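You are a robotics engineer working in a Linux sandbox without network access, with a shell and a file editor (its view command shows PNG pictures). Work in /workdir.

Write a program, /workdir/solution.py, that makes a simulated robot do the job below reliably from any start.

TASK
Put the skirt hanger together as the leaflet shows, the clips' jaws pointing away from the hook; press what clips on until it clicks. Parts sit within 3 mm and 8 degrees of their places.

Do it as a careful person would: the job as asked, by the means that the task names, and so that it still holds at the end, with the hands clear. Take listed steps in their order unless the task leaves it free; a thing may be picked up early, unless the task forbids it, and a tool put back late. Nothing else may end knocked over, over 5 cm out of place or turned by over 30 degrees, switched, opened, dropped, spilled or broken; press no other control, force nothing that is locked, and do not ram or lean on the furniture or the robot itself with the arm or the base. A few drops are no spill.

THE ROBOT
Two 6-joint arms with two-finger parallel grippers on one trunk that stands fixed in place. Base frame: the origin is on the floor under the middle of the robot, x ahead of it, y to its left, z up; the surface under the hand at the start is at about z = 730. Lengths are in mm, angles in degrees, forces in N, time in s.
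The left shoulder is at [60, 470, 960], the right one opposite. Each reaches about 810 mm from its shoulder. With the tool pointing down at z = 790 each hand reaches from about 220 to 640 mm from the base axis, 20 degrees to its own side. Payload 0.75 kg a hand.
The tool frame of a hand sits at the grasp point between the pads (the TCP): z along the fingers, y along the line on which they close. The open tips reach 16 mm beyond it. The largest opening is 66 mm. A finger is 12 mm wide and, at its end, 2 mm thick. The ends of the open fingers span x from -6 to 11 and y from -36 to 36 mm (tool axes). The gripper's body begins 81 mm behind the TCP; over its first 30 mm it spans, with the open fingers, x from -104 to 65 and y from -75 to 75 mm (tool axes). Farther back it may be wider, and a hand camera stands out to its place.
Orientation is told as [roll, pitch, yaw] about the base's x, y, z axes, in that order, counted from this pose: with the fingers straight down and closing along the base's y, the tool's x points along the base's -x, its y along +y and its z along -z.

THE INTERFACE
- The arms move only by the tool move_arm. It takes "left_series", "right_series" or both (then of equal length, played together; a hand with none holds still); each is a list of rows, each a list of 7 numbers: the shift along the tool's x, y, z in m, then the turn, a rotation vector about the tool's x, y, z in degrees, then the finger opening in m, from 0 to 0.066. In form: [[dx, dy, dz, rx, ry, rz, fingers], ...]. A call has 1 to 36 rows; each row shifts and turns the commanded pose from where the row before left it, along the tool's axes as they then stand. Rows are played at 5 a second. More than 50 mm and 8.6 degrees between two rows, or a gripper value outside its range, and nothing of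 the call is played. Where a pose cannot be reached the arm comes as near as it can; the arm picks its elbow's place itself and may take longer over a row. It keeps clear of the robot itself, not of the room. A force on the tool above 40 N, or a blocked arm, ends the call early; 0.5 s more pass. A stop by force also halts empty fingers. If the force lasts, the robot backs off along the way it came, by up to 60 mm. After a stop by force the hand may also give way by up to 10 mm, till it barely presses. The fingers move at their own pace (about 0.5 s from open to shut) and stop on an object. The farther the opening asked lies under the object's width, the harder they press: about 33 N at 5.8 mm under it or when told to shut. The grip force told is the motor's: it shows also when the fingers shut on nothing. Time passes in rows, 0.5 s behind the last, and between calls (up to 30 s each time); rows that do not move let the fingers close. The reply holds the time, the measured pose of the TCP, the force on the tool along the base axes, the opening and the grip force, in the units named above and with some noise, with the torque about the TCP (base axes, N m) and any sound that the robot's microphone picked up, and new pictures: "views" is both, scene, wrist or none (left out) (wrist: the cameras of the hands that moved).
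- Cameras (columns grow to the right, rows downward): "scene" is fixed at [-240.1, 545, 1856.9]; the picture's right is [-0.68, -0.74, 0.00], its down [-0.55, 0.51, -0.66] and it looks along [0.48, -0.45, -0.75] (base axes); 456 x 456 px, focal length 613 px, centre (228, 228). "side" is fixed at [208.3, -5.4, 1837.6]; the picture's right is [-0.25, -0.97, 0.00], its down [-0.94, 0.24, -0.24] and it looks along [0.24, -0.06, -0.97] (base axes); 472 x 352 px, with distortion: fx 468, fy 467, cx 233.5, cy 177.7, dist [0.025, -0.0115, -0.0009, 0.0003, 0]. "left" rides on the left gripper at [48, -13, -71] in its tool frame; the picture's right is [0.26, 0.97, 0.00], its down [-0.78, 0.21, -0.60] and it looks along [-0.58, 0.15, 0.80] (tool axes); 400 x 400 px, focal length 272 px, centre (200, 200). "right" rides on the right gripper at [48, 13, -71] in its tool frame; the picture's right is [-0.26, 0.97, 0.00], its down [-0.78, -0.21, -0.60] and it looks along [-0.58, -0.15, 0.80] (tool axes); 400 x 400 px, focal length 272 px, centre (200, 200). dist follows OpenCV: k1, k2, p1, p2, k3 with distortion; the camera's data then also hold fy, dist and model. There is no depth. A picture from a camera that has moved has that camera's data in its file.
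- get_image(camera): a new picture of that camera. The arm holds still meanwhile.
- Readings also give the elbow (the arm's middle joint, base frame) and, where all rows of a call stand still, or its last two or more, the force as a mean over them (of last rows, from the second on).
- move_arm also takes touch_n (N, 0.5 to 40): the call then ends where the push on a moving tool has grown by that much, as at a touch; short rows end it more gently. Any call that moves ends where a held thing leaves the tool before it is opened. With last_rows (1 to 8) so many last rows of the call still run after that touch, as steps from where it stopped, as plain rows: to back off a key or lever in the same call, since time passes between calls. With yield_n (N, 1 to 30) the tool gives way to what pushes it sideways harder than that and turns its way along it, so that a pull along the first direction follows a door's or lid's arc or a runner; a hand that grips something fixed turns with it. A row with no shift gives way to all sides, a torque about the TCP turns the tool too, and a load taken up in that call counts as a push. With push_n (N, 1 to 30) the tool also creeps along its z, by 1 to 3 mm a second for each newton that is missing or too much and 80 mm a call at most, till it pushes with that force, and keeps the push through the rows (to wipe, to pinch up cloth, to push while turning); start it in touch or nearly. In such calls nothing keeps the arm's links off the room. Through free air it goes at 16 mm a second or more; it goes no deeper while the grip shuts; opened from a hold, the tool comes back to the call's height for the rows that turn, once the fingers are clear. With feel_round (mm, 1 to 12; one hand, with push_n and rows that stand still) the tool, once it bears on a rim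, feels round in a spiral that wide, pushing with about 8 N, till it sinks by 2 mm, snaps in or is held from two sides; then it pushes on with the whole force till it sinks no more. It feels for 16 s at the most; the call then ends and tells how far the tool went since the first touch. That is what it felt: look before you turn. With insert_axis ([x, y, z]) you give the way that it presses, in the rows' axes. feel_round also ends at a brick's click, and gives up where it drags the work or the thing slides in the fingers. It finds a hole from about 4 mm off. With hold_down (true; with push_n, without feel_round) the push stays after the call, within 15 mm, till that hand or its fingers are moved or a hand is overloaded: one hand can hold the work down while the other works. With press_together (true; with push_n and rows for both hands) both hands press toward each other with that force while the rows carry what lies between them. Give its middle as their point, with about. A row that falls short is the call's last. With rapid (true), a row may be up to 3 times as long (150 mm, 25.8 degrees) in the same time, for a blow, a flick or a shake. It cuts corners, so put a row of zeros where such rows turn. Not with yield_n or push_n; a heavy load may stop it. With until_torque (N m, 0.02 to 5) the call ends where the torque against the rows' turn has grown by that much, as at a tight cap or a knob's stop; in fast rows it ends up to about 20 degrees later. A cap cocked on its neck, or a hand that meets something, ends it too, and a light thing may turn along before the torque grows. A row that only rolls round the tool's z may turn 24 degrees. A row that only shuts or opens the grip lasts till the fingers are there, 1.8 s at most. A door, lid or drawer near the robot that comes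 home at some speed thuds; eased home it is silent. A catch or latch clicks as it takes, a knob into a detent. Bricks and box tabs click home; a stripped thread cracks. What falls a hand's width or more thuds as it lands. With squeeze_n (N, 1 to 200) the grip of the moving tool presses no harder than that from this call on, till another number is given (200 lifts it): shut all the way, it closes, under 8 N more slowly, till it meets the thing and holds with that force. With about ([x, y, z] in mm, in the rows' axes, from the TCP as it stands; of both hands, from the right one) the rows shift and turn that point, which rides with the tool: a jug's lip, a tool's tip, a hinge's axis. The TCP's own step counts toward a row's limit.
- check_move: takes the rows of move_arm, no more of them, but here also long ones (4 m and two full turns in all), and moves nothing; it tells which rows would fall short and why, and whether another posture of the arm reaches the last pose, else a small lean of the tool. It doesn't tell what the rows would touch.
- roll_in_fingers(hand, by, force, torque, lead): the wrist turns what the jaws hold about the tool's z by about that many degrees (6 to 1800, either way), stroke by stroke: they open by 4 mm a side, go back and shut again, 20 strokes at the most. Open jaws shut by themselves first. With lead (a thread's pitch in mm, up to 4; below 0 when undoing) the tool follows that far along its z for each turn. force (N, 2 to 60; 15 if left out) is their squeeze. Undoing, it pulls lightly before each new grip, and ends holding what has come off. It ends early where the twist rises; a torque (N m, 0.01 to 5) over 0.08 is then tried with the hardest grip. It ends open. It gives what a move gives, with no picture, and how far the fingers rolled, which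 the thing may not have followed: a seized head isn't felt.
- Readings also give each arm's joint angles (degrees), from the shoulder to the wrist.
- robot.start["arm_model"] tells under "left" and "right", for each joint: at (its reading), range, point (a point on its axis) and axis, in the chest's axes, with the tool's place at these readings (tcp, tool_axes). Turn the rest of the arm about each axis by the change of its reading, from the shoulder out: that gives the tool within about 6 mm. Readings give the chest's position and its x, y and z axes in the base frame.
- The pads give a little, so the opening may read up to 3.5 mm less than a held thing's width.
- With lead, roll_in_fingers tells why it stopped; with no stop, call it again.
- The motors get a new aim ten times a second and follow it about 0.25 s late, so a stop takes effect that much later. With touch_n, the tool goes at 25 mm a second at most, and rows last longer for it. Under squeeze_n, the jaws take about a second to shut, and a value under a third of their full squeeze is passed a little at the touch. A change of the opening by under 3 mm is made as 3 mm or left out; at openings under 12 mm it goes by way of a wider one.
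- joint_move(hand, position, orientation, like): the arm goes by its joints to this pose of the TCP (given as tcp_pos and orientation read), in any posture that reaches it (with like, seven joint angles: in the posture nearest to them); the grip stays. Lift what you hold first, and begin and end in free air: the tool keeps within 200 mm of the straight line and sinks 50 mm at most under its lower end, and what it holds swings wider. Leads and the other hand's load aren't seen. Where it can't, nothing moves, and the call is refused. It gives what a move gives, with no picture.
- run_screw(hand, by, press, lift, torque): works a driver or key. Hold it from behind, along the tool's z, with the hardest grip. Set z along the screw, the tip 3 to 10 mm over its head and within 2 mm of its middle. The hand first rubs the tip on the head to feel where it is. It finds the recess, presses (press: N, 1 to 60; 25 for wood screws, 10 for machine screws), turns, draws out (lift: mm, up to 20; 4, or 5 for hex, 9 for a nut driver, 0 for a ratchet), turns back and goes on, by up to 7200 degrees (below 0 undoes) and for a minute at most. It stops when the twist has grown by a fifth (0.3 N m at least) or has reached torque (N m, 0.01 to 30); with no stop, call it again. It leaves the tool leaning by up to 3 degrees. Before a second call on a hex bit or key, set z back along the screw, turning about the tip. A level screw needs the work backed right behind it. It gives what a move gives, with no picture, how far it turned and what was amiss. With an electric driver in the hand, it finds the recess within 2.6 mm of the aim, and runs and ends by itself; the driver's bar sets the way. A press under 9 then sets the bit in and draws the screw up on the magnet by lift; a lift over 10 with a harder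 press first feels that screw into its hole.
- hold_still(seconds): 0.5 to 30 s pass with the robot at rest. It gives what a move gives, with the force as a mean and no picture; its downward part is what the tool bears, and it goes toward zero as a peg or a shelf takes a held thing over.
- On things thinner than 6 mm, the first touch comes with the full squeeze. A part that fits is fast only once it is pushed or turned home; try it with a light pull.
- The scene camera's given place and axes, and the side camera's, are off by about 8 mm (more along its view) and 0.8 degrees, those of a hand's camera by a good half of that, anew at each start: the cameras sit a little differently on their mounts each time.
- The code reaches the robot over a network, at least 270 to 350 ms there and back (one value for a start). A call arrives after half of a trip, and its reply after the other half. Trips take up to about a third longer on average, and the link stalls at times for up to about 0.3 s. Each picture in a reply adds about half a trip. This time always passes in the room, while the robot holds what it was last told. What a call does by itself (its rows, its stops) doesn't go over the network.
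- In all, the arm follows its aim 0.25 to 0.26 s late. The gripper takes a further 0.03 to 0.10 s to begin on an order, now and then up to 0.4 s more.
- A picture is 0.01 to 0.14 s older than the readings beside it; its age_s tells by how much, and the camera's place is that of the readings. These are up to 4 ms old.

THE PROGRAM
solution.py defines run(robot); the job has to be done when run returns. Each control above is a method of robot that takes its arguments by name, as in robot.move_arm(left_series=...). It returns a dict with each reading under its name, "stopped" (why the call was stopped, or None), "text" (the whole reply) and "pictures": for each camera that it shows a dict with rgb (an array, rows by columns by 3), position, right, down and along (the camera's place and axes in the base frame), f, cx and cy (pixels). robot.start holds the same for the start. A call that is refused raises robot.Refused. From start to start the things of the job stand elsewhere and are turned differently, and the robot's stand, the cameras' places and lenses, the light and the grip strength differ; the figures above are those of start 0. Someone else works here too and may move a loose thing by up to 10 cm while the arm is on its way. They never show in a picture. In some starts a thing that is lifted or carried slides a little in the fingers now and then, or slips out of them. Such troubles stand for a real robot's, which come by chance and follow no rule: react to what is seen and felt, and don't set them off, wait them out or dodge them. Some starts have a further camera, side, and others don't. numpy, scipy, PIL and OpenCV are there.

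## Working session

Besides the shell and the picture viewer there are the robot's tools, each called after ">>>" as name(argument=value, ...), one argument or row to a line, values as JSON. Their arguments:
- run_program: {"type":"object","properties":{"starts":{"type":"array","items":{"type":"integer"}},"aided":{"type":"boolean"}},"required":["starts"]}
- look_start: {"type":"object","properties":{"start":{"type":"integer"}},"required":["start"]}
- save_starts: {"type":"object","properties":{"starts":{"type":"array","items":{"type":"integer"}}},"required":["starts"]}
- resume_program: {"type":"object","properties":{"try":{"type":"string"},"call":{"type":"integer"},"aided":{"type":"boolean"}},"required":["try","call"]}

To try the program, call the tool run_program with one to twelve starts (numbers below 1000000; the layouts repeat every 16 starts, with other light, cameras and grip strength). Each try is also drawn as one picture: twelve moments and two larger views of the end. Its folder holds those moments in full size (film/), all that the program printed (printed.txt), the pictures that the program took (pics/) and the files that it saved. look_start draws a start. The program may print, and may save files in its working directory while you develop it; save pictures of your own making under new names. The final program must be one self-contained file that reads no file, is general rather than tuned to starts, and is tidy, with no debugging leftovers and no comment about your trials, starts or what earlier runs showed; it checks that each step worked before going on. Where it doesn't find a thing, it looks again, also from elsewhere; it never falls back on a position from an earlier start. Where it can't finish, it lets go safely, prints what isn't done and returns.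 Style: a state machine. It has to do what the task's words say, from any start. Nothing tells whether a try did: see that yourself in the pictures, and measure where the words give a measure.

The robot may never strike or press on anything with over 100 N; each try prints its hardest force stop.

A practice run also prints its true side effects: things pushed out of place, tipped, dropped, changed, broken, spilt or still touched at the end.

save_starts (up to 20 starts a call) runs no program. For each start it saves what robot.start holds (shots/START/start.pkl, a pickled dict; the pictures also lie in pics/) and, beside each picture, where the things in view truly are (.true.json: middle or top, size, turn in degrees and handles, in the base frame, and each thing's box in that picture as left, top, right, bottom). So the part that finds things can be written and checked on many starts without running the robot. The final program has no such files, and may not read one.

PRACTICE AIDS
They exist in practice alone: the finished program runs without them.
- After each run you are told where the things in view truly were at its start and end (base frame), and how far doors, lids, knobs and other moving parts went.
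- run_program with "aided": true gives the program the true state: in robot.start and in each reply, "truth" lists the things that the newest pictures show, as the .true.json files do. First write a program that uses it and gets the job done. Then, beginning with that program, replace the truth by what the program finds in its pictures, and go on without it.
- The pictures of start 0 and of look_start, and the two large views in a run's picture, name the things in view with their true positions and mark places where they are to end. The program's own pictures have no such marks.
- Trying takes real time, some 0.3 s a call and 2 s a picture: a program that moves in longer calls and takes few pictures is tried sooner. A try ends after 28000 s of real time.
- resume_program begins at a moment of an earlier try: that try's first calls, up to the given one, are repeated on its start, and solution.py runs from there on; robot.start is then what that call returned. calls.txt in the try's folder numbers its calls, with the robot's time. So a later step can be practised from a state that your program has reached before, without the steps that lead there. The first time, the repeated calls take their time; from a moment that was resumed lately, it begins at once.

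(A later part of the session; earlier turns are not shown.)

>>> run_program(
  starts=[300,301,302,303,304,305,306,307,308,309,310,311],
)

```text
start 300: the program ran to its end; ended at 1148 s after 462 calls; force stops 0; side effects: none; picture: runs/048_start300/film.png
truly, at the start (base frame, mm): hanger frame middle [435.0, -35.0, 741.0], turned -147.0 degrees; clip bar middle [450.0, 180.0, 748.0], turned 0.0 degrees; clip bar middle [450.0, 223.0, 748.0], turned 0.0 degrees; clip bar middle [450.0, 266.0, 748.0], turned 0.0 degrees; side strip middle [450.0, 310.0, 747.0], turned -90.0 degrees; side strip middle [450.0, 356.0, 747.0], turned -90.0 degrees; skirt clip middle [335.0, -321.0, 745.0], turned -86.0 degrees; skirt clip middle [335.0, -394.0, 745.0], turned -95.0 degrees; skirt clip middle [335.0, -470.0, 745.0], turned -88.0 degrees; skirt clip middle [414.0, -301.0, 745.0], turned -109.0 degrees; skirt clip middle [438.0, -383.0, 745.0], turned 66.0 degrees; skirt clip middle [413.0, -470.0, 745.0], turned -88.0 degrees; hanger hook middle [534.0, -340.0, 746.0], turned -90.0 degrees; head plate middle [472.0, -455.0, 739.0], turned -90.0 degrees; size marker middle [523.0, -455.0, 743.0], turned -90.0 degrees; corner cap middle [550.0, -412.0, 742.0], turned 99.0 degrees
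truly, at the end (base frame, mm): hanger frame middle [389.0, -85.0, 741.0], turned -90.0 degrees; clip bar middle [424.0, -85.0, 743.0], turned -90.0 degrees; clip bar middle [364.0, -85.0, 743.0], turned -90.0 degrees; clip bar middle [305.0, -85.0, 743.0], turned -90.0 degrees; side strip middle [365.0, -220.0, 749.0], turned 90.0 degrees; side strip middle [364.0, 50.0, 749.0], turned -90.0 degrees; skirt clip middle [415.0, -160.0, 743.0], turned -90.0 degrees; skirt clip middle [355.0, -160.0, 743.0], turned -90.0 degrees; skirt clip middle [295.0, -160.0, 743.0], turned -90.0 degrees; skirt clip middle [414.0, -10.0, 743.0], turned -90.0 degrees; skirt clip middle [354.0, -10.0, 743.0], turned -89.0 degrees; skirt clip middle [294.0, -10.0, 743.0], turned -90.0 degrees; hanger hook middle [519.0, -84.0, 742.0], turned -90.0 degrees; head plate middle [474.0, -84.0, 751.0], turned -90.0 degrees; size marker middle [502.0, -84.0, 744.0], turned -91.0 degrees; corner cap middle [474.0, 51.0, 745.0], turned -175.0 degrees
The hanger is assembled.

start 301: the program ran to its end; ended at 2232 s after 860 calls; force stops 5, the hardest at 41 N; side effects: none; picture: runs/048_start301/film.png
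truly, at the start (base frame, mm): hanger frame middle [457.0, -85.0, 741.0], turned -13.0 degrees; clip bar middle [450.0, 180.0, 748.0], turned 0.0 degrees; clip bar middle [450.0, 223.0, 748.0], turned 0.0 degrees; clip bar middle [450.0, 266.0, 748.0], turned 0.0 degrees; side strip middle [450.0, 310.0, 747.0], turned -90.0 degrees; side strip middle [450.0, 356.0, 747.0], turned -90.0 degrees; skirt clip middle [340.0, -318.0, 745.0], turned -89.0 degrees; skirt clip middle [337.0, -391.0, 745.0], turned -98.0 degrees; skirt clip middle [333.0, -467.0, 745.0], turned -91.0 degrees; skirt clip middle [405.0, -336.0, 745.0], turned -144.0 degrees; skirt clip middle [415.0, -395.0, 745.0], turned -98.0 degrees; skirt clip middle [411.0, -471.0, 745.0], turned -91.0 degrees; hanger hook middle [539.0, -346.0, 746.0], turned -93.0 degrees; head plate middle [471.0, -458.0, 739.0], turned -93.0 degrees; size marker middle [522.0, -461.0, 743.0], turned -93.0 degrees; corner cap middle [590.0, -427.0, 742.0], turned -13.0 degrees
truly, at the end (base frame, mm): hanger frame middle [320.0, -44.0, 741.0], turned -70.0 degrees; clip bar middle [354.0, -32.0, 743.0], turned 110.0 degrees; clip bar middle [296.0, -52.0, 743.0], turned -70.0 degrees; clip bar middle [240.0, -73.0, 743.0], turned -70.0 degrees; side strip middle [343.0, -179.0, 749.0], turned -70.0 degrees; side strip middle [450.0, 356.0, 747.0], turned -90.0 degrees; skirt clip middle [453.0, -464.0, 745.0], turned -109.0 degrees; skirt clip middle [404.0, -469.0, 745.0], turned -119.0 degrees; skirt clip middle [401.0, -498.0, 745.0], turned -108.0 degrees; skirt clip middle [558.0, -452.0, 745.0], turned -159.0 degrees; skirt clip middle [507.0, -474.0, 745.0], turned -108.0 degrees; skirt clip middle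 [482.0, -497.0, 745.0], turned -96.0 degrees; hanger hook middle [633.0, -385.0, 746.0], turned -67.0 degrees; head plate middle [567.0, -493.0, 739.0], turned -144.0 degrees; size marker middle [607.0, -499.0, 743.0], turned -109.0 degrees; corner cap middle [661.0, -445.0, 742.0], turned -13.0 degrees
Not done: strip, strip, clip, clip, clip, clip, clip, clip, hook, plate, marker, cap, cap

start 302: the program ran to its end; ended at 1205 s after 489 calls; force stops 0; side effects: none; picture: runs/048_start302/film.png
truly, at the start (base frame, mm): hanger frame middle [412.0, -111.0, 741.0], turned -98.0 degrees; clip bar middle [450.0, 130.0, 748.0], turned 0.0 degrees; clip bar middle [450.0, 173.0, 748.0], turned 0.0 degrees; clip bar middle [450.0, 216.0, 748.0], turned 0.0 degrees; side strip middle [450.0, 260.0, 747.0], turned -90.0 degrees; side strip middle [450.0, 306.0, 747.0], turned -90.0 degrees; skirt clip middle [335.0, -371.0, 745.0], turned -86.0 degrees; skirt clip middle [335.0, -444.0, 745.0], turned -95.0 degrees; skirt clip middle [335.0, -520.0, 745.0], turned -88.0 degrees; skirt clip middle [413.0, -371.0, 745.0], turned -86.0 degrees; skirt clip middle [413.0, -444.0, 745.0], turned -95.0 degrees; skirt clip middle [413.0, -520.0, 745.0], turned -88.0 degrees; hanger hook middle [534.0, -390.0, 746.0], turned -90.0 degrees; head plate middle [472.0, -505.0, 739.0], turned -90.0 degrees; size marker middle [523.0, -505.0, 743.0], turned -90.0 degrees; corner cap middle [579.0, -511.0, 742.0], turned -86.0 degrees
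truly, at the end (base frame, mm): hanger frame middle [369.0, -110.0, 741.0], turned -90.0 degrees; clip bar middle [405.0, -110.0, 743.0], turned -90.0 degrees; clip bar middle [344.0, -111.0, 743.0], turned -90.0 degrees; clip bar middle [285.0, -110.0, 743.0], turned -90.0 degrees; side strip middle [344.0, -245.0, 749.0], turned -90.0 degrees; side strip middle [345.0, 25.0, 749.0], turned -90.0 degrees; skirt clip middle [395.0, -35.0, 743.0], turned -90.0 degrees; skirt clip middle [335.0, -35.0, 743.0], turned -91.0 degrees; skirt clip middle [275.0, -35.0, 743.0], turned -90.0 degrees; skirt clip middle [394.0, -185.0, 743.0], turned -90.0 degrees; skirt clip middle [334.0, -185.0, 743.0], turned -90.0 degrees; skirt clip middle [274.0, -185.0, 743.0], turned -90.0 degrees; hanger hook middle [499.0, -111.0, 742.0], turned -90.0 degrees; head plate middle [455.0, -111.0, 751.0], turned 90.0 degrees; size marker middle [483.0, -111.0, 744.0], turned -89.0 degrees; corner cap middle [454.0, -246.0, 745.0], turned -56.0 degrees
The hanger is assembled.

start 303: the program ran to its end; ended at 1055 s after 425 calls; force stops 0; side effects: none; picture: runs/048_start303/film.png
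truly, at the start (base frame, mm): hanger frame middle [411.0, -73.0, 741.0], turned -91.0 degrees; clip bar middle [450.0, 180.0, 748.0], turned 0.0 degrees; clip bar middle [450.0, 223.0, 748.0], turned 0.0 degrees; clip bar middle [450.0, 266.0, 748.0], turned 0.0 degrees; side strip middle [450.0, 310.0, 747.0], turned -90.0 degrees; side strip middle [450.0, 356.0, 747.0], turned -90.0 degrees; skirt clip middle [335.0, -321.0, 745.0], turned -86.0 degrees; skirt clip middle [335.0, -394.0, 745.0], turned -95.0 degrees; skirt clip middle [335.0, -470.0, 745.0], turned -88.0 degrees; skirt clip middle [413.0, -321.0, 745.0], turned -86.0 degrees; skirt clip middle [413.0, -394.0, 745.0], turned -95.0 degrees; skirt clip middle [413.0, -470.0, 745.0], turned -88.0 degrees; hanger hook middle [534.0, -340.0, 746.0], turned -90.0 degrees; head plate middle [472.0, -455.0, 739.0], turned -90.0 degrees; size marker middle [523.0, -455.0, 743.0], turned -90.0 degrees; corner cap middle [575.0, -425.0, 742.0], turned 0.0 degrees
truly, at the end (base frame, mm): hanger frame middle [378.0, -85.0, 741.0], turned -89.0 degrees; clip bar middle [413.0, -84.0, 743.0], turned -89.0 degrees; clip bar middle [354.0, -86.0, 743.0], turned -89.0 degrees; clip bar middle [294.0, -86.0, 743.0], turned -89.0 degrees; side strip middle [356.0, -220.0, 749.0], turned -89.0 degrees; side strip middle [351.0, 50.0, 749.0], turned -89.0 degrees; skirt clip middle [402.0, -9.0, 743.0], turned -90.0 degrees; skirt clip middle [405.0, -159.0, 743.0], turned -90.0 degrees; skirt clip middle [342.0, -11.0, 743.0], turned -89.0 degrees; skirt clip middle [345.0, -161.0, 743.0], turned -89.0 degrees; skirt clip middle [282.0, -12.0, 743.0], turned -89.0 degrees; skirt clip middle [285.0, -162.0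, 743.0], turned -89.0 degrees; hanger hook middle [508.0, -83.0, 742.0], turned -89.0 degrees; head plate middle [463.0, -84.0, 751.0], turned -89.0 degrees; size marker middle [491.0, -83.0, 744.0], turned 91.0 degrees; corner cap middle [461.0, 51.0, 745.0], turned 31.0 degrees
The hanger is assembled.

start 304: the program ran to its end; ended at 1092 s after 449 calls; force stops 0; side effects: none; picture: runs/048_start304/film.png
truly, at the start (base frame, mm): hanger frame middle [410.0, -50.0, 741.0], turned -90.0 degrees; clip bar middle [450.0, 180.0, 748.0], turned 0.0 degrees; clip bar middle [450.0, 223.0, 748.0], turned 0.0 degrees; clip bar middle [450.0, 266.0, 748.0], turned 0.0 degrees; side strip middle [450.0, 310.0, 747.0], turned -90.0 degrees; side strip middle [450.0, 356.0, 747.0], turned -90.0 degrees; skirt clip middle [335.0, -321.0, 745.0], turned -86.0 degrees; skirt clip middle [335.0, -394.0, 745.0], turned -95.0 degrees; skirt clip middle [335.0, -470.0, 745.0], turned -88.0 degrees; skirt clip middle [413.0, -321.0, 745.0], turned -86.0 degrees; skirt clip middle [413.0, -394.0, 745.0], turned -95.0 degrees; skirt clip middle [413.0, -470.0, 745.0], turned -88.0 degrees; hanger hook middle [534.0, -340.0, 746.0], turned -90.0 degrees; head plate middle [472.0, -455.0, 739.0], turned -90.0 degrees; size marker middle [523.0, -455.0, 743.0], turned -90.0 degrees; corner cap middle [575.0, -425.0, 742.0], turned 0.0 degrees
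truly, at the end (base frame, mm): hanger frame middle [386.0, -98.0, 741.0], turned -89.0 degrees; clip bar middle [422.0, -98.0, 743.0], turned -89.0 degrees; clip bar middle [362.0, -99.0, 743.0], turned -89.0 degrees; clip bar middle [302.0, -100.0, 743.0], turned -89.0 degrees; side strip middle [364.0, -234.0, 749.0], turned 91.0 degrees; side strip middle [360.0, 36.0, 749.0], turned -89.0 degrees; skirt clip middle [353.0, -174.0, 743.0], turned -90.0 degrees; skirt clip middle [291.0, -25.0, 743.0], turned -90.0 degrees; skirt clip middle [293.0, -174.0, 743.0], turned -90.0 degrees; skirt clip middle [411.0, -23.0, 743.0], turned -89.0 degrees; skirt clip middle [413.0, -173.0, 743.0], turned -90.0 degrees; skirt clip middle [351.0, -24.0, 743.0], turned -90.0 degrees; hanger hook middle [516.0, -96.0, 742.0], turned -89.0 degrees; head plate middle [472.0, -97.0, 751.0], turned -89.0 degrees; size marker middle [500.0, -97.0, 744.0], turned -90.0 degrees; corner cap middle [470.0, 38.0, 745.0], turned 31.0 degrees
The hanger is assembled.

start 305: the program ran to its end; ended at 1205 s after 486 calls; force stops 0; side effects: none; picture: runs/048_start305/film.png
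truly, at the start (base frame, mm): hanger frame middle [434.0, -60.0, 741.0], turned -20.0 degrees; clip bar middle [450.0, 180.0, 748.0], turned 0.0 degrees; clip bar middle [450.0, 223.0, 748.0], turned 0.0 degrees; clip bar middle [450.0, 266.0, 748.0], turned 0.0 degrees; side strip middle [450.0, 310.0, 747.0], turned -90.0 degrees; side strip middle [450.0, 356.0, 747.0], turned -90.0 degrees; skirt clip middle [334.0, -331.0, 745.0], turned -82.0 degrees; skirt clip middle [339.0, -404.0, 745.0], turned -91.0 degrees; skirt clip middle [344.0, -480.0, 745.0], turned -84.0 degrees; skirt clip middle [412.0, -325.0, 745.0], turned -82.0 degrees; skirt clip middle [405.0, -414.0, 745.0], turned -96.0 degrees; skirt clip middle [422.0, -475.0, 745.0], turned -84.0 degrees; hanger hook middle [534.0, -336.0, 746.0], turned -86.0 degrees; head plate middle [480.0, -455.0, 739.0], turned -86.0 degrees; size marker middle [531.0, -452.0, 743.0], turned -86.0 degrees; corner cap middle [580.0, -419.0, 742.0], turned 4.0 degrees
truly, at the end (base frame, mm): hanger frame middle [376.0, -92.0, 741.0], turned -89.0 degrees; clip bar middle [412.0, -92.0, 743.0], turned -89.0 degrees; clip bar middle [352.0, -92.0, 743.0], turned -89.0 degrees; clip bar middle [292.0, -93.0, 743.0], turned -89.0 degrees; side strip middle [353.0, -227.0, 749.0], turned -89.0 degrees; side strip middle [350.0, 43.0, 749.0], turned -89.0 degrees; skirt clip middle [402.0, -167.0, 743.0], turned -90.0 degrees; skirt clip middle [340.0, -18.0, 743.0], turned -90.0 degrees; skirt clip middle [282.0, -168.0, 743.0], turned -89.0 degrees; skirt clip middle [400.0, -17.0, 743.0], turned -90.0 degrees; skirt clip middle [342.0, -168.0, 743.0], turned -90.0 degrees; skirt clip middle [280.0, -18.0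, 743.0], turned -89.0 degrees; hanger hook middle [506.0, -90.0, 742.0], turned -88.0 degrees; head plate middle [461.0, -91.0, 751.0], turned 91.0 degrees; size marker middle [489.0, -90.0, 744.0], turned -90.0 degrees; corner cap middle [460.0, 44.0, 745.0], turned 95.0 degrees
The hanger is assembled.

start 306: the program ran to its end; ended at 1194 s after 492 calls; force stops 0; side effects: none; picture: runs/048_start306/film.png
truly, at the start (base frame, mm): hanger frame middle [418.0, -64.0, 741.0], turned -132.0 degrees; clip bar middle [450.0, 180.0, 748.0], turned 0.0 degrees; clip bar middle [450.0, 223.0, 748.0], turned 0.0 degrees; clip bar middle [450.0, 266.0, 748.0], turned 0.0 degrees; side strip middle [450.0, 310.0, 747.0], turned -90.0 degrees; side strip middle [450.0, 356.0, 747.0], turned -90.0 degrees; skirt clip middle [335.0, -321.0, 745.0], turned -86.0 degrees; skirt clip middle [335.0, -394.0, 745.0], turned -95.0 degrees; skirt clip middle [335.0, -470.0, 745.0], turned -88.0 degrees; skirt clip middle [413.0, -321.0, 745.0], turned -86.0 degrees; skirt clip middle [408.0, -394.0, 745.0], turned -27.0 degrees; skirt clip middle [413.0, -470.0, 745.0], turned -88.0 degrees; hanger hook middle [534.0, -340.0, 746.0], turned -90.0 degrees; head plate middle [472.0, -455.0, 739.0], turned -90.0 degrees; size marker middle [523.0, -455.0, 743.0], turned -90.0 degrees; corner cap middle [563.0, -462.0, 742.0], turned -109.0 degrees
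truly, at the end (base frame, mm): hanger frame middle [379.0, -86.0, 741.0], turned -89.0 degrees; clip bar middle [415.0, -85.0, 743.0], turned -89.0 degrees; clip bar middle [355.0, -86.0, 743.0], turned -89.0 degrees; clip bar middle [295.0, -86.0, 743.0], turned -89.0 degrees; side strip middle [356.0, -221.0, 749.0], turned -89.0 degrees; side strip middle [353.0, 49.0, 749.0], turned -89.0 degrees; skirt clip middle [404.0, -10.0, 743.0], turned -89.0 degrees; skirt clip middle [344.0, -11.0, 743.0], turned -90.0 degrees; skirt clip middle [346.0, -161.0, 743.0], turned -90.0 degrees; skirt clip middle [286.0, -161.0, 743.0], turned -90.0 degrees; skirt clip middle [406.0, -160.0, 743.0], turned -89.0 degrees; skirt clip middle [284.0, -12.0, 743.0], turned -89.0 degrees; hanger hook middle [509.0, -84.0, 742.0], turned -89.0 degrees; head plate middle [465.0, -85.0, 751.0], turned -89.0 degrees; size marker middle [493.0, -84.0, 744.0], turned 91.0 degrees; corner cap middle [463.0, 50.0, 745.0], turned -79.0 degrees
The hanger is assembled.

start 307: the program ran to its end; ended at 1177 s after 523 calls; force stops 0; side effects: none; picture: runs/048_start307/film.png
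truly, at the start (base frame, mm): hanger frame middle [399.0, -101.0, 741.0], turned -87.0 degrees; clip bar middle [450.0, 180.0, 748.0], turned 0.0 degrees; clip bar middle [450.0, 223.0, 748.0], turned 0.0 degrees; clip bar middle [450.0, 266.0, 748.0], turned 0.0 degrees; side strip middle [450.0, 310.0, 747.0], turned -90.0 degrees; side strip middle [450.0, 356.0, 747.0], turned -90.0 degrees; skirt clip middle [335.0, -321.0, 745.0], turned -86.0 degrees; skirt clip middle [335.0, -394.0, 745.0], turned -95.0 degrees; skirt clip middle [335.0, -470.0, 745.0], turned -88.0 degrees; skirt clip middle [413.0, -321.0, 745.0], turned -86.0 degrees; skirt clip middle [413.0, -394.0, 745.0], turned -95.0 degrees; skirt clip middle [413.0, -470.0, 745.0], turned -88.0 degrees; hanger hook middle [534.0, -340.0, 746.0], turned -90.0 degrees; head plate middle [472.0, -455.0, 739.0], turned -90.0 degrees; size marker middle [523.0, -455.0, 743.0], turned -90.0 degrees; corner cap middle [575.0, -425.0, 742.0], turned 0.0 degrees
truly, at the end (base frame, mm): hanger frame middle [373.0, -89.0, 741.0], turned -90.0 degrees; clip bar middle [408.0, -89.0, 743.0], turned -90.0 degrees; clip bar middle [348.0, -90.0, 743.0], turned -90.0 degrees; clip bar middle [288.0, -89.0, 743.0], turned -90.0 degrees; side strip middle [349.0, -224.0, 749.0], turned -90.0 degrees; side strip middle [348.0, 46.0, 749.0], turned -90.0 degrees; skirt clip middle [398.0, -14.0, 743.0], turned -90.0 degrees; skirt clip middle [338.0, -14.0, 743.0], turned -89.0 degrees; skirt clip middle [278.0, -15.0, 743.0], turned -89.0 degrees; skirt clip middle [399.0, -164.0, 743.0], turned -90.0 degrees; skirt clip middle [339.0, -164.0, 743.0], turned -90.0 degrees; skirt clip middle [279.0, -165.0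, 743.0], turned -90.0 degrees; hanger hook middle [503.0, -88.0, 742.0], turned -89.0 degrees; head plate middle [458.0, -89.0, 751.0], turned -90.0 degrees; size marker middle [486.0, -88.0, 744.0], turned 91.0 degrees; corner cap middle [458.0, 46.0, 745.0], turned 30.0 degrees
The hanger is assembled.

start 308: the program ran to its end; ended at 1211 s after 507 calls; force stops 0; side effects: none; picture: runs/048_start308/film.png
truly, at the start (base frame, mm): hanger frame middle [500.0, -30.0, 741.0], turned 92.0 degrees; clip bar middle [433.0, 180.0, 748.0], turned -2.0 degrees; clip bar middle [434.0, 223.0, 748.0], turned -2.0 degrees; clip bar middle [436.0, 266.0, 748.0], turned -2.0 degrees; side strip middle [437.0, 310.0, 747.0], turned -92.0 degrees; side strip middle [438.0, 356.0, 747.0], turned -92.0 degrees; skirt clip middle [334.0, -349.0, 745.0], turned -81.0 degrees; skirt clip middle [341.0, -422.0, 745.0], turned -90.0 degrees; skirt clip middle [348.0, -498.0, 745.0], turned -83.0 degrees; skirt clip middle [412.0, -342.0, 745.0], turned -81.0 degrees; skirt clip middle [415.0, -440.0, 745.0], turned -54.0 degrees; skirt clip middle [426.0, -491.0, 745.0], turned -83.0 degrees; hanger hook middle [535.0, -350.0, 746.0], turned -85.0 degrees; head plate middle [483.0, -471.0, 739.0], turned -85.0 degrees; size marker middle [534.0, -466.0, 743.0], turned -85.0 degrees; corner cap middle [568.0, -429.0, 742.0], turned 26.0 degrees
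truly, at the end (base frame, mm): hanger frame middle [373.0, -102.0, 741.0], turned -91.0 degrees; clip bar middle [408.0, -102.0, 743.0], turned -91.0 degrees; clip bar middle [348.0, -102.0, 743.0], turned -91.0 degrees; clip bar middle [288.0, -101.0, 743.0], turned -91.0 degrees; side strip middle [347.0, -237.0, 749.0], turned -91.0 degrees; side strip middle [349.0, 33.0, 749.0], turned -91.0 degrees; skirt clip middle [397.0, -177.0, 743.0], turned -91.0 degrees; skirt clip middle [339.0, -27.0, 743.0], turned -90.0 degrees; skirt clip middle [277.0, -176.0, 743.0], turned -90.0 degrees; skirt clip middle [399.0, -27.0, 743.0], turned -91.0 degrees; skirt clip middle [279.0, -26.0, 743.0], turned -90.0 degrees; skirt clip middle [337.0, -176.0, 743.0], turned -91.0 degrees; hanger hook middle [503.0, -104.0, 742.0], turned -92.0 degrees; head plate middle [458.0, -103.0, 751.0], turned 89.0 degrees; size marker middle [486.0, -103.0, 744.0], turned 89.0 degrees; corner cap middle [459.0, 32.0, 745.0], turned 56.0 degrees
The hanger is assembled.

start 309: the program ran to its end; ended at 1385 s after 583 calls; force stops 0; side effects: none; picture: runs/048_start309/film.png
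truly, at the start (base frame, mm): hanger frame middle [443.0, -58.0, 741.0], turned -34.0 degrees; clip bar middle [450.0, 180.0, 748.0], turned 0.0 degrees; clip bar middle [450.0, 223.0, 748.0], turned 0.0 degrees; clip bar middle [450.0, 266.0, 748.0], turned 0.0 degrees; side strip middle [450.0, 310.0, 747.0], turned -90.0 degrees; side strip middle [450.0, 356.0, 747.0], turned -90.0 degrees; skirt clip middle [331.0, -322.0, 745.0], turned -86.0 degrees; skirt clip middle [330.0, -395.0, 745.0], turned -95.0 degrees; skirt clip middle [329.0, -472.0, 745.0], turned -88.0 degrees; skirt clip middle [409.0, -322.0, 745.0], turned -86.0 degrees; skirt clip middle [408.0, -396.0, 745.0], turned -95.0 degrees; skirt clip middle [407.0, -472.0, 745.0], turned -88.0 degrees; hanger hook middle [530.0, -343.0, 746.0], turned -90.0 degrees; head plate middle [466.0, -457.0, 739.0], turned -90.0 degrees; size marker middle [517.0, -458.0, 743.0], turned -90.0 degrees; corner cap middle [570.0, -428.0, 742.0], turned 0.0 degrees
truly, at the end (base frame, mm): hanger frame middle [380.0, -92.0, 741.0], turned -90.0 degrees; clip bar middle [415.0, -92.0, 743.0], turned -90.0 degrees; clip bar middle [355.0, -92.0, 743.0], turned -90.0 degrees; clip bar middle [295.0, -92.0, 743.0], turned -90.0 degrees; side strip middle [355.0, -227.0, 749.0], turned 90.0 degrees; side strip middle [356.0, 43.0, 749.0], turned -90.0 degrees; skirt clip middle [405.0, -167.0, 743.0], turned -91.0 degrees; skirt clip middle [286.0, -17.0, 743.0], turned -90.0 degrees; skirt clip middle [285.0, -167.0, 743.0], turned -90.0 degrees; skirt clip middle [406.0, -17.0, 743.0], turned -89.0 degrees; skirt clip middle [346.0, -17.0, 743.0], turned -91.0 degrees; skirt clip middle [345.0, -167.0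, 743.0], turned -90.0 degrees; hanger hook middle [510.0, -91.0, 742.0], turned -89.0 degrees; head plate middle [465.0, -92.0, 751.0], turned 92.0 degrees; size marker middle [493.0, -92.0, 744.0], turned 90.0 degrees; corner cap middle [466.0, 43.0, 745.0], turned 61.0 degrees
The hanger is assembled.

start 310: the program ran to its end; ended at 1102 s after 483 calls; force stops 0; side effects: none; picture: runs/048_start310/film.png
truly, at the start (base frame, mm): hanger frame middle [353.0, -116.0, 741.0], turned -81.0 degrees; clip bar middle [400.0, 130.0, 748.0], turned 0.0 degrees; clip bar middle [400.0, 173.0, 748.0], turned 0.0 degrees; clip bar middle [400.0, 216.0, 748.0], turned 0.0 degrees; side strip middle [400.0, 260.0, 747.0], turned -90.0 degrees; side strip middle [400.0, 306.0, 747.0], turned -90.0 degrees; skirt clip middle [285.0, -371.0, 745.0], turned -86.0 degrees; skirt clip middle [285.0, -444.0, 745.0], turned -95.0 degrees; skirt clip middle [285.0, -520.0, 745.0], turned -88.0 degrees; skirt clip middle [365.0, -385.0, 745.0], turned 135.0 degrees; skirt clip middle [363.0, -444.0, 745.0], turned -95.0 degrees; skirt clip middle [363.0, -520.0, 745.0], turned -88.0 degrees; hanger hook middle [484.0, -390.0, 746.0], turned -90.0 degrees; head plate middle [422.0, -505.0, 739.0], turned -90.0 degrees; size marker middle [473.0, -505.0, 743.0], turned -90.0 degrees; corner cap middle [525.0, -475.0, 742.0], turned 0.0 degrees
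truly, at the end (base frame, mm): hanger frame middle [376.0, -102.0, 741.0], turned -80.0 degrees; clip bar middle [411.0, -96.0, 743.0], turned -80.0 degrees; clip bar middle [352.0, -106.0, 743.0], turned -80.0 degrees; clip bar middle [293.0, -116.0, 743.0], turned -80.0 degrees; side strip middle [375.0, -239.0, 749.0], turned -81.0 degrees; side strip middle [329.0, 27.0, 749.0], turned -80.0 degrees; skirt clip middle [414.0, -171.0, 743.0], turned -80.0 degrees; skirt clip middle [270.0, -44.0, 743.0], turned -80.0 degrees; skirt clip middle [296.0, -192.0, 743.0], turned -80.0 degrees; skirt clip middle [388.0, -23.0, 743.0], turned -81.0 degrees; skirt clip middle [329.0, -34.0, 743.0], turned -80.0 degrees; skirt clip middle [355.0, -182.0, 743.0], turned -81.0 degrees; hanger hook middle [504.0, -79.0, 742.0], turned -79.0 degrees; head plate middle [460.0, -87.0, 751.0], turned 100.0 degrees; size marker middle [488.0, -82.0, 744.0], turned 100.0 degrees; corner cap middle [437.0, 46.0, 745.0], turned -140.0 degrees
The hanger is assembled.

start 311: the program ran to its end; ended at 1650 s after 745 calls; force stops 0; side effects: none; picture: runs/048_start311/film.png
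truly, at the start (base frame, mm): hanger frame middle [511.0, -78.0, 741.0], turned 97.0 degrees; clip bar middle [450.0, 180.0, 748.0], turned 0.0 degrees; clip bar middle [450.0, 223.0, 748.0], turned 0.0 degrees; clip bar middle [450.0, 266.0, 748.0], turned 0.0 degrees; side strip middle [450.0, 310.0, 747.0], turned -90.0 degrees; side strip middle [450.0, 356.0, 747.0], turned -90.0 degrees; skirt clip middle [335.0, -321.0, 745.0], turned -86.0 degrees; skirt clip middle [335.0, -394.0, 745.0], turned -95.0 degrees; skirt clip middle [335.0, -470.0, 745.0], turned -88.0 degrees; skirt clip middle [411.0, -322.0, 745.0], turned 108.0 degrees; skirt clip middle [411.0, -412.0, 745.0], turned -83.0 degrees; skirt clip middle [413.0, -470.0, 745.0], turned -88.0 degrees; hanger hook middle [534.0, -340.0, 746.0], turned -90.0 degrees; head plate middle [472.0, -455.0, 739.0], turned -90.0 degrees; size marker middle [523.0, -455.0, 743.0], turned -90.0 degrees; corner cap middle [637.0, -506.0, 737.0], turned 12.0 degrees
truly, at the end (base frame, mm): hanger frame middle [378.0, -91.0, 741.0], turned -89.0 degrees; clip bar middle [413.0, -90.0, 743.0], turned -89.0 degrees; clip bar middle [353.0, -92.0, 743.0], turned -89.0 degrees; clip bar middle [293.0, -92.0, 743.0], turned -89.0 degrees; side strip middle [356.0, -227.0, 749.0], turned -89.0 degrees; side strip middle [351.0, 43.0, 749.0], turned -89.0 degrees; skirt clip middle [402.0, -16.0, 743.0], turned -89.0 degrees; skirt clip middle [342.0, -17.0, 743.0], turned -89.0 degrees; skirt clip middle [345.0, -167.0, 743.0], turned -90.0 degrees; skirt clip middle [405.0, -166.0, 743.0], turned -89.0 degrees; skirt clip middle [285.0, -168.0, 743.0], turned -90.0 degrees; skirt clip middle [282.0, -18.0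, 743.0], turned -89.0 degrees; hanger hook middle [508.0, -88.0, 742.0], turned -88.0 degrees; head plate middle [464.0, -90.0, 751.0], turned -89.0 degrees; size marker middle [492.0, -89.0, 744.0], turned -89.0 degrees; corner cap middle [466.0, -225.0, 745.0], turned 123.0 degrees
The hanger is assembled.
```

```bash
cd /workdir; python3 tools/sum.py 048; cat tools/show.sh; grep -n -E "MARK|SETBACK|DROPPED|CAUGHT|WIDTH" runs/048_start301/out.txt | head -50 | cut -c1-200
```

```text
048_start300 re:67 1:46[t1] 2:44[t1] 3:21 4:39[t1] 5:19 6:20 7:17 8:18 9:17 10:22 11:22 12:16 13:20 14:27[t1] 15:21 16:25[t1] ||  #462 END 16 t= 1147.5 cpu 51
048_start301 re:59 1:170[aside t2] 2:231[aside aside] 3:69[t3] || ff STOP@577 SETBA@578 ff*4 STOP@665 SETBA@666 ff STOP@681 SETBA@682 ff*5 STOP@779 SETBA@780 ff*2 STOP@819 SETBA@820 ff aside ff*2 #860 END 3 t= 2231.6 cpu 135
048_start302 re:60 1:36 2:33 3:43[t1] 4:40 5:19 6:21 7:23 8:19 9:16 10:22 11:17 12:29[t1] 13:29 14:29[t1] 15:22 16:30[s*2] ||  #489 END 16 t= 1204.9 cpu 62
048_start303 re:66[ff] 1:35 2:32 3:22 4:33 5:18 6:19 7:20 8:29[t1] 9:17 10:20 11:18 12:20 13:20 14:19 15:18 16:18 ||  #425 END 16 t= 1054.5 cpu 46
048_start304 re:58 1:32 2:42[t1] 3:41[t2] 4:31 5:24[t1] 6:21 7:18 8:18 9:17 10:17 11:17 12:20 13:32 14:23 15:16 16:21 ||  #449 END 16 t= 1092.1 cpu 50
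048_start305 re:58 1:31 2:34 3:75[STOP@131 SETBA@132 DROPP@133 s t5] 4:34 5:21 6:27[t1] 7:19 8:18 9:18 10:18 11:19 12:16 13:19 14:21 15:23 16:34 ||  #486 END 16 t= 1204.7 cpu 50
048_start306 re:77[ff] 1:36 2:37[t1] 3:47[t1] 4:40[t1] 5:33[t1] 6:18 7:19 8:20 9:18 10:18 11:16 12:16 13:20 14:26 15:25[t1] 16:25 ||  #492 END 16 t= 1193.6 cpu 49
048_start307 re:59 1:45[t1] 2:36 3:32 4:48[t2] 5:22 6:29[t1] 7:18 8:25[t1] 9:17 10:22 11:19 12:17 13:59[t2 ph] 14:30 15:26[t1] 16:18 ||  #523 END 16 t= 1176.4 cpu 47
048_start308 re:65 1:38 2:32 3:41 4:33 5:21 6:19 7:32[t2] 8:17 9:19 10:32 11:17 12:17 13:19 14:57[t4] 15:26[t1] 16:21 ||  #507 END 16 t= 1210.6 cpu 49
048_start309 re:61 1:43 2:59[RESCU@115 t1] 3:37 4:38 5:32[t1] 6:25 7:21 8:37[t2] 9:19 10:19 11:24 12:17 13:70[t8] 14:35 15:26[t1] 16:19 ||  #583 END 16 t= 1384.5 cpu 61
048_start310 re:51 1:37 2:36 3:51[t2] 4:34 5:39[t2] 6:18 7:17 8:17 9:20 10:22 11:20 12:19 13:29[t1] 14:22 15:31[t1] 16:19 ||  #483 END 16 t= 1102.1 cpu 44
048_start311 re:61 1:36 2:43[t1] 3:53[t4] 4:31 5:21 6:19 7:21 8:23 9:17 10:20 11:31 12:19 13:274[t2 s t2 s t2 s aside t1] 14:35 15:17 16:23 ||  #745 END 16 t= 1650.2 cpu 61
show () 
{ 
    awk -v a=$2 -v b=$3 '{n=substr($1,2)+0} n>=a && n<=b' runs/$1/out.txt | grep -Ev "STATE|^#[0-9]+ (level|see frame|hover|press|appears|held) " | cut -c1-${W:-185};
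    echo
}
brief ()
{
    W=${W:-160} show "$@" | grep -Ev "^#[0-9]* (probe|down|move|sight|gripped|dragged|MARK|IN|slid) " | awk '{k=$0; sub(/^#[0-9]+ /,"",k)} k!=p{print} {p=k}' | head -${N:-70}
}
41:#59 MARK ready t= 230.0 cpu 13
204:#229 MARK 1 t= 573.8 cpu 19
456:#460 MARK 2 t= 1057.2 cpu 31
513:#529 MARK 3 t= 1191.9 cpu 35
567:#578 SETBACK insert:1967 go:858 play:824 send:838
657:#666 SETBACK insert:1967 go:858 play:824 send:838
677:#682 SETBACK insert:1967 go:858 play:824 send:838
777:#780 SETBACK insert:1967 go:858 play:824 send:838
817:#820 SETBACK insert:1967 go:858 play:824 send:838
```

View /workdir/runs/048_start301/film.png

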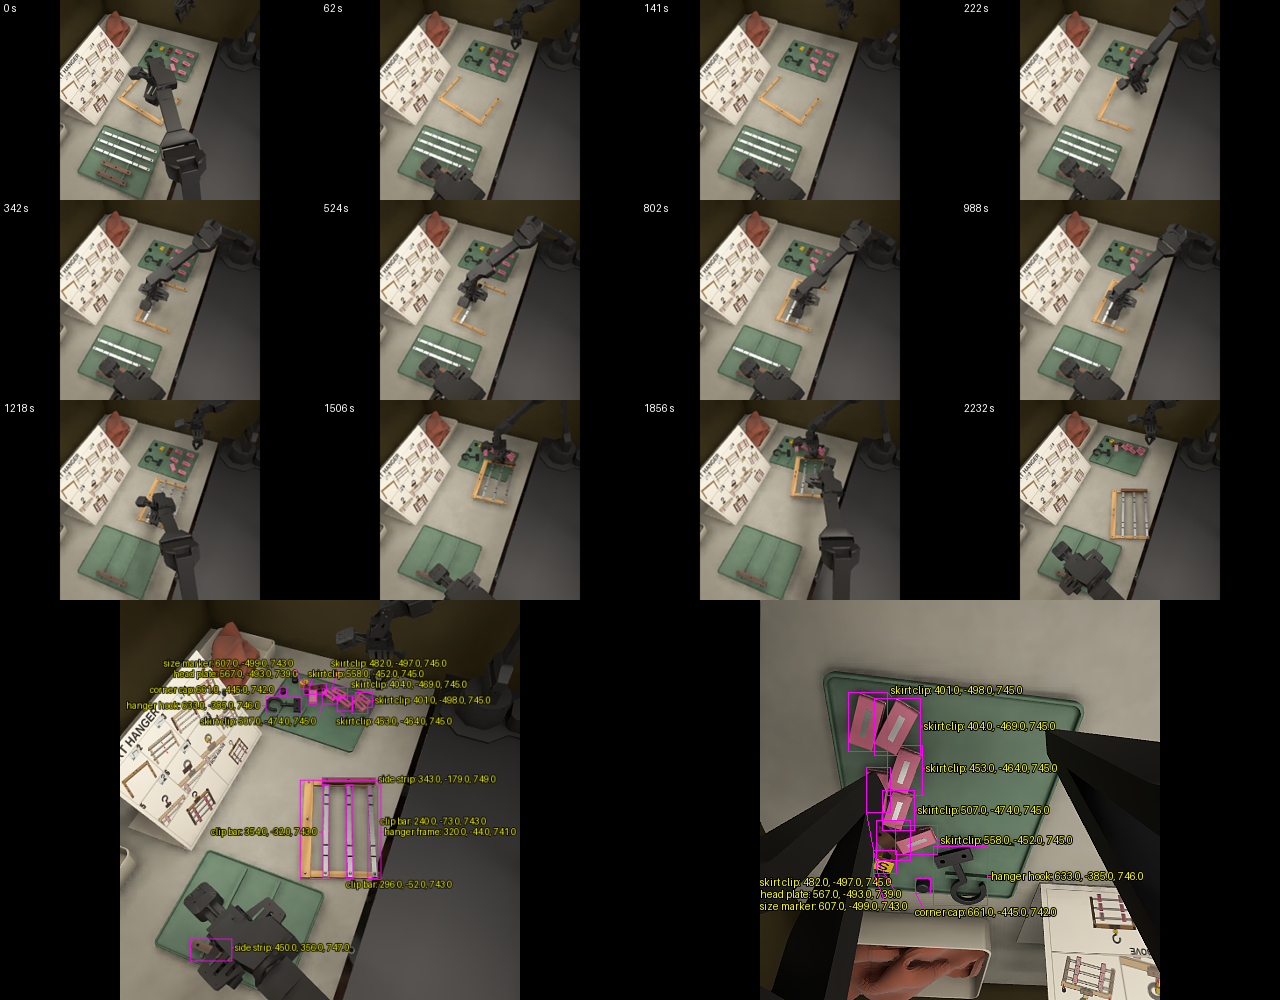

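```bash
cd /workdir && . tools/show.sh; W=150 show 048_start301 0 130 | head -120
```

```text
#6 search 0.75 [470. -64.] -5.36
#7 sight right 369.85 0.81 [  7.68 -24.34  -9.16  -1.76  -4.95  -1.46]
#9 sight right 286.46 0.97 [-16.65  10.51  -0.62   1.54   1.3    0.43]
#10 sight right 449.92 0.87 [ 2.94  9.38  4.42  0.29 -1.8  -0.36]
#11 sight right 418.94 0.9 [-0.75 -3.68  0.43 -1.38  0.95 -0.74]
#12 sight right 437.57 0.91 [ 3.59  1.01  3.96 -0.25  0.12 -0.09]
#13 sight right 337.52 0.94 [ 0.15  0.65  1.69 -0.31 -0.27  0.21]
#17 search 0.75 [472. -74.] -11.55
#18 sight left 403.16 0.86 [ -4.11 -14.33   5.56  -0.29  -1.62  -0.49]
#19 sight left 466.98 0.91 [ -2.42 -12.1    0.72  -0.21   0.5    0.19]
#20 sight left 516.84 0.81 [-1.25  0.16  0.    0.31  0.02  0.17]
#21 sight left 293.11 0.76 [-0.31  0.79  0.86  0.03  0.04  0.14]
#22 sight left 191.02 0.78 [ 0.82 -0.62  1.34 -0.06  0.16  0.  ]
#24 sight left 262.73 0.89 [-0.02 -0.79  1.22  0.02  0.5   0.4 ]
#38 trays [-524. -266.] [140. 388.] 608.0
#38 bar [(0.96, '(444.0 178.0 743.0 y0.0 t0.0)'), (0.95, '(444.0 264.0 743.0 y0.0 t0.0)'), (0.93, '(444.0 220.0 743.0 y0.0 t0.0)')]
#38 strip [(0.87, '(444.0 308.0 743.0 y91.3 t0.0)'), (0.86, '(444.0 354.0 743.0 y91.3 t0.0)')]
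#38 clip [(0.87, '(326.0 -464.0 735.0 y90.9 t0.0)'), (0.84, '(330.0 -316.0 735.0 y-87.3 t0.0)'), (0.83, '(328.0 -388.0 735.0 y-96.4 t0.0)'), (0.83, '(
#38 hook [(0.71, '(530.0 -344.0 743.0 y-93.3 t0.0)')]
#38 plate [(0.81, '(464.0 -456.0 735.0 y88.9 t0.0)')]
#38 marker [(0.86, '(514.0 -460.0 735.0 y90.0 t0.0)')]
#38 cap [(0.85, '(564.0 -486.0 735.0 y0.0 t0.0)'), (0.84, '(584.0 -426.0 735.0 y0.0 t0.0)')]
#38 drag left (-106.8 86.0 19.2 y0.0 t160.0) 17 17
#42 gripped 25.2 (-94.0 -85.5 54.4 y0.9 t160.0)
#44 dragged 25.2 [-7.1  8.2  1.2]
#50 sound left [327.65   3.14 730.  ] 0.34 [-12.5  19.3  15.1]
#51 error [-0.58  0.1  -0.39  2.29  0.78 -3.4  -3.25  0.67  0.04  0.11  0.07  0.08  0.22]
#55 sound right [ 327.01 -186.96  730.  ] 0.83 [-6.4 -4.7 20.7]
#58 sound right [ 397.66 -132.8   730.  ] 0.83 [-13.9 -12.3  17. ]
#59 error [-1.48  0.05 -0.99  3.57  3.16  4.31 -1.21 -2.84 -1.86 -0.    0.26  0.1   2.74]
#59 MARK ready t= 230.0 cpu 13
#59 move left 18.06 (444.0 178.0 743.0 y0.0 t0.0) (-0.7 0.0 14.6 y0.0 t164.0) False
#61 inspect 0.93 239.03 (444.9 177.0 743.8 y-0.1 t0.2) 
#65 at [ 0.99  1.54  0.25 -0.24  0.28  0.19] [ 0.4 -1.3  2.9] 26.8
#66 grip 11.0 [ 2.1 -1.2  4.6]
#71 laid [-0.07  1.93  0.54  0.2  -0.08  0.23]
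#73 move right 1.67 (313.8 -92.4 736.9 y89.6 t0.0) (3.8 0.0 14.2 y0.0 t180.0) True
#75 inspect 0.89 306.67 (319.0 -94.8 740.4 y89.4 t0.5) 
#78 at [0.58 0.31 0.53 0.03 0.18 0.32] [-0.5 -1.8  1.5] 26.8
#79 grip 11.0 [ 1.6 -0.3  4. ]
#86 probe [-0.19  0.97 10.97  0.06  0.01 -0.29] [-6.1 -5.8  8.7]
#87 down [ 4.95 -4.35 10.67 -0.78 -0.79  0.09] [-6.6 -6.7 14.9]
#95 probe [ 0.48 -0.25 16.21 -0.26 -0.03 -0.27] [-1.1 -2.3 12.6]
#102 probe [-0.58  0.87 10.33  0.03  0.07 -0.11] [-1.9 -2.9 10. ]
#103 down [ 2.56 -3.47 10.18 -0.53 -0.38 -0.06] [-5.1 -6.3 14.9]
#113 probe [ 0.67  1.18 10.3   0.28 -0.03 -0.41] [-2.1 -2.8  6.9]
#114 down [ 4.95 -3.32 10.2  -0.88 -0.61 -0.19] [-3.4 -6.3 13.1]
#124 probe [ 0.42  0.85  9.99 -0.03 -0.12  0.3 ] [-5.5 -5.3  7.1]
#125 down [ 0.7   0.32  9.65 -0.22 -0.11  0.13] [-3.7 -3.  15.9]
```

```bash
cd /workdir && awk '{n=substr($1,2)+0} n>=529 && n<=615' runs/048_start301/out.txt | cut -c1-170
```

```text
#529 see frame left 519.42 0.7 [ 3.59  1.47  0.24  0.08  0.06 -0.  ]
#529 CHECK bar 0.85 [ 1.28 -0.39  0.17 -0.12 -0.4  -0.19] 
#529 MARK 3 t= 1191.9 cpu 35
#529 STATE choose strip
#529 STATE inspect strip
#529 move left 14.97 (444.0 308.0 743.0 y-88.7 t0.0) (0.0 3.8 18.2 y0.0 t180.0) False
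#530 inspect 0.99 171.52 (445.3 307.9 744.0 y-90.2 t0.3) 
#530 level (445.4 308.0 743.7 y-90.2 t0.0) 23.33 37
#530 STATE pick strip
#534 at [ 0.1  -1.14 -0.98  0.13 -0.11 -0.05] [ 1.7 -0.6  2.1] 33.0
#535 grip 16.8 [ 0.4 -0.9  3.9]
#535 appears [-0.29  0.03 -0.04 -0.3   0.07  0.02] 0.85
#535 STATE lift strip
#536 STATE carry strip
#537 held 0.88 205.46 [-0.1  -0.01  0.34 -0.08 -0.03  0.03] 16.8
#537 see frame left 172.56 1.0 [ 0.15  0.03 -0.18  0.03 -0.09  0.21]
#537 STATE lay_down strip
#540 laid [-0.77 -0.08  1.   -0.16  0.07  0.01]
#542 STATE choose strip
#542 STATE inspect strip
#542 move right 2.79 (343.4 17.3 742.7 y-89.7 t0.0) (0.0 3.8 18.2 y0.0 t180.0) True
#544 inspect 0.89 245.64 (344.3 17.9 746.0 y-89.3 t0.5) 
#544 level (345.1 17.9 745.0 y-89.3 t0.0) 8.91 0
#544 STATE pick strip
#549 at [-0.14 -0.76  1.62 -0.08  0.11 -0.1 ] [-5.1 -9.1  2.5] 32.83
#550 grip 16.8 [-4.6 -9.1  2.3]
#550 appears [ 0.57  0.38 -1.44 -0.43  0.49  0.34] 0.8
#550 STATE lift strip
#551 STATE carry strip
#552 held 0.83 180.65 [ 0.33 -0.09  1.73  0.17  0.08 -0.17] 16.8
#552 see frame right 265.75 0.64 [-0.98  2.22  1.91 -0.01  0.19 -0.67]
#552 see frame right 83.17 0.83 [-0.13 -0.54 -1.61 -0.04 -0.25  0.26]
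#552 STATE insert strip
#556 hover [ 0.78  0.23 11.47  0.08 -0.23 -0.  ] 
#557 probe [-1.07  2.08  5.68  0.27  0.07  0.08] [-2.9 -2.4  8.4]
#558      t=1255.3 move_arm   {'heard': 'snap'}
#558 down [-0.98  2.12  4.41  0.46  0.28  0.17] [-1.  -1.4 14.9]
#558 STATE retry strip
#559 STATE carry strip
#560 held 0.81 179.37 [ 0.38 -0.25  2.77  0.23 -0.53 -0.45] 16.8
#560 see frame right 280.92 0.04 [-0.28 -3.36 -0.08 -0.01 -0.02  0.79]
#560 see frame right 188.56 0.16 [ 6.07 21.55 -0.01  0.   -0.01 -0.17]
#560 STATE find_frame strip
#564 search 0.61 [ 402. -260.] -87.84
#565 sight left 859.61 0.76 [ 1.16 -3.15 11.99  0.37 -4.63 -1.72]
#566 sight left 585.82 0.56 [ 6.39 -1.37  6.81  0.18 -2.53 -0.18]
#567 sight left 427.62 0.89 [ 7.48 -1.1  11.62 -0.58 -4.17  0.07]
#567 STATE bring_frame strip
#567 STATE carry strip
#569 held 0.8 182.53 [ 0.47 -0.21  2.82  0.33 -0.92 -0.51] 17.0
#569 see frame right 268.7 0.16 [ -1.23 -11.26  -0.05  -0.    -0.01   3.  ]
#569 see frame right 234.9 0.28 [  0.97 -24.98  -0.06  -0.01  -0.01   2.57]
#569 see frame right 54.06 0.0 [ 0. -0.  0.  0.  0.  0.]
#569 STATE insert strip
#576 hover [ 0.09  3.17 13.71  0.68  0.2  -0.12] 
#577      t=1310.7 move_arm STOP stopped in row 8 (right hand): the force on the tool passed its limit at 40 N (the readings are from after the stop); the commanded pose 
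#578 SETBACK insert:1967 go:858 play:824 send:838
#578 STATE recover strip
#581 STATE bring_frame strip
#581 STATE carry strip
#582 held 0.81 201.26 [-1.56 -0.18 -1.71  1.96 -7.27 -1.34] 16.8
#582 see frame right 248.29 0.0 [-0.07 -1.74 -0.    0.   -0.    0.15]
#582 see frame right 184.3 0.21 [-0.64 13.47  0.01  0.   -0.    1.19]
#582 STATE find_frame strip
#586 search 0.6 [ 398. -264.] -85.77
#587 sight left 759.75 0.75 [-5.58 -7.96 18.24  3.87 -2.46 -1.84]
#588 sight left 653.07 0.12 [-0.65  2.28  1.44  0.03  0.5  -0.52]
#589 sight left 418.39 0.38 [ 6.37  7.26  9.82  2.03 -1.67 -0.22]
#590 sight left 613.95 0.2 [-1.7  -0.85  0.71 -1.12 -0.41 -0.38]
#591 sight left 610.4 0.37 [ 5.36  3.29 10.34  1.83 -1.1  -0.94]
#594 search 0.46 [ 400. -268.] -85.77
#595 sight left 697.65 0.75 [-5.82 -1.2  17.11  3.55 -2.71 -1.84]
#596 sight left 495.57 0.73 [ 8.54  9.47 13.92  2.67 -1.78  0.23]
#596 STATE bring_frame strip
#596 STATE carry strip
#598 held 0.88 231.52 [ -0.95  -0.06  -1.8    2.55 -12.63  -0.85] 17.2
#598 see frame right 275.02 0.14 [-1.92 -9.08 -0.01 -0.    0.   -0.24]
#598 see frame right 275.0 0.14 [-0.72 -9.   -0.   -0.    0.   -0.29]
#598 see frame right 85.6 0.0 [0. 0. 0. 0. 0. 0.]
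#598 STATE insert strip
#603 hover [ 0.69  0.15 11.16  0.18 -0.19  0.02] 
#604 probe [-0.1  -0.26 10.28  0.16  0.02  0.07] [-7.7 -4.  24.5]
#604 STATE retry strip
#605 STATE carry strip
#606 held 0.85 237.46 [ -0.92  -0.08  -1.95   2.63 -15.01  -0.97] 17.0
#606 see frame right 284.33 0.17 [ 0.07 -9.06 -0.1  -0.01 -0.01  0.96]
#606 see frame right 210.05 0.21 [  0.41 -26.68  -0.06  -0.01  -0.01   2.53]
#606 STATE find_frame strip
#610 search 0.64 [ 392. -266.] -85.77
#611 sight left 488.57 0.39 [-5.39 10.73 -2.76  1.34  0.19  0.75]
#612 sight left 769.45 0.58 [-6.9  -8.47 19.38  1.34 -1.3   0.36]
#613 sight left 647.9 0.45 [-2.45 -8.56 17.99  0.27 -1.81 -0.36]
#614 sight left 801.22 0.82 [-10.59  -7.35  22.3    1.23  -0.14   0.51]
#615 sight left 567.9 0.13 [ 1.24  3.99  3.51  1.04 -0.19 -0.01]
```

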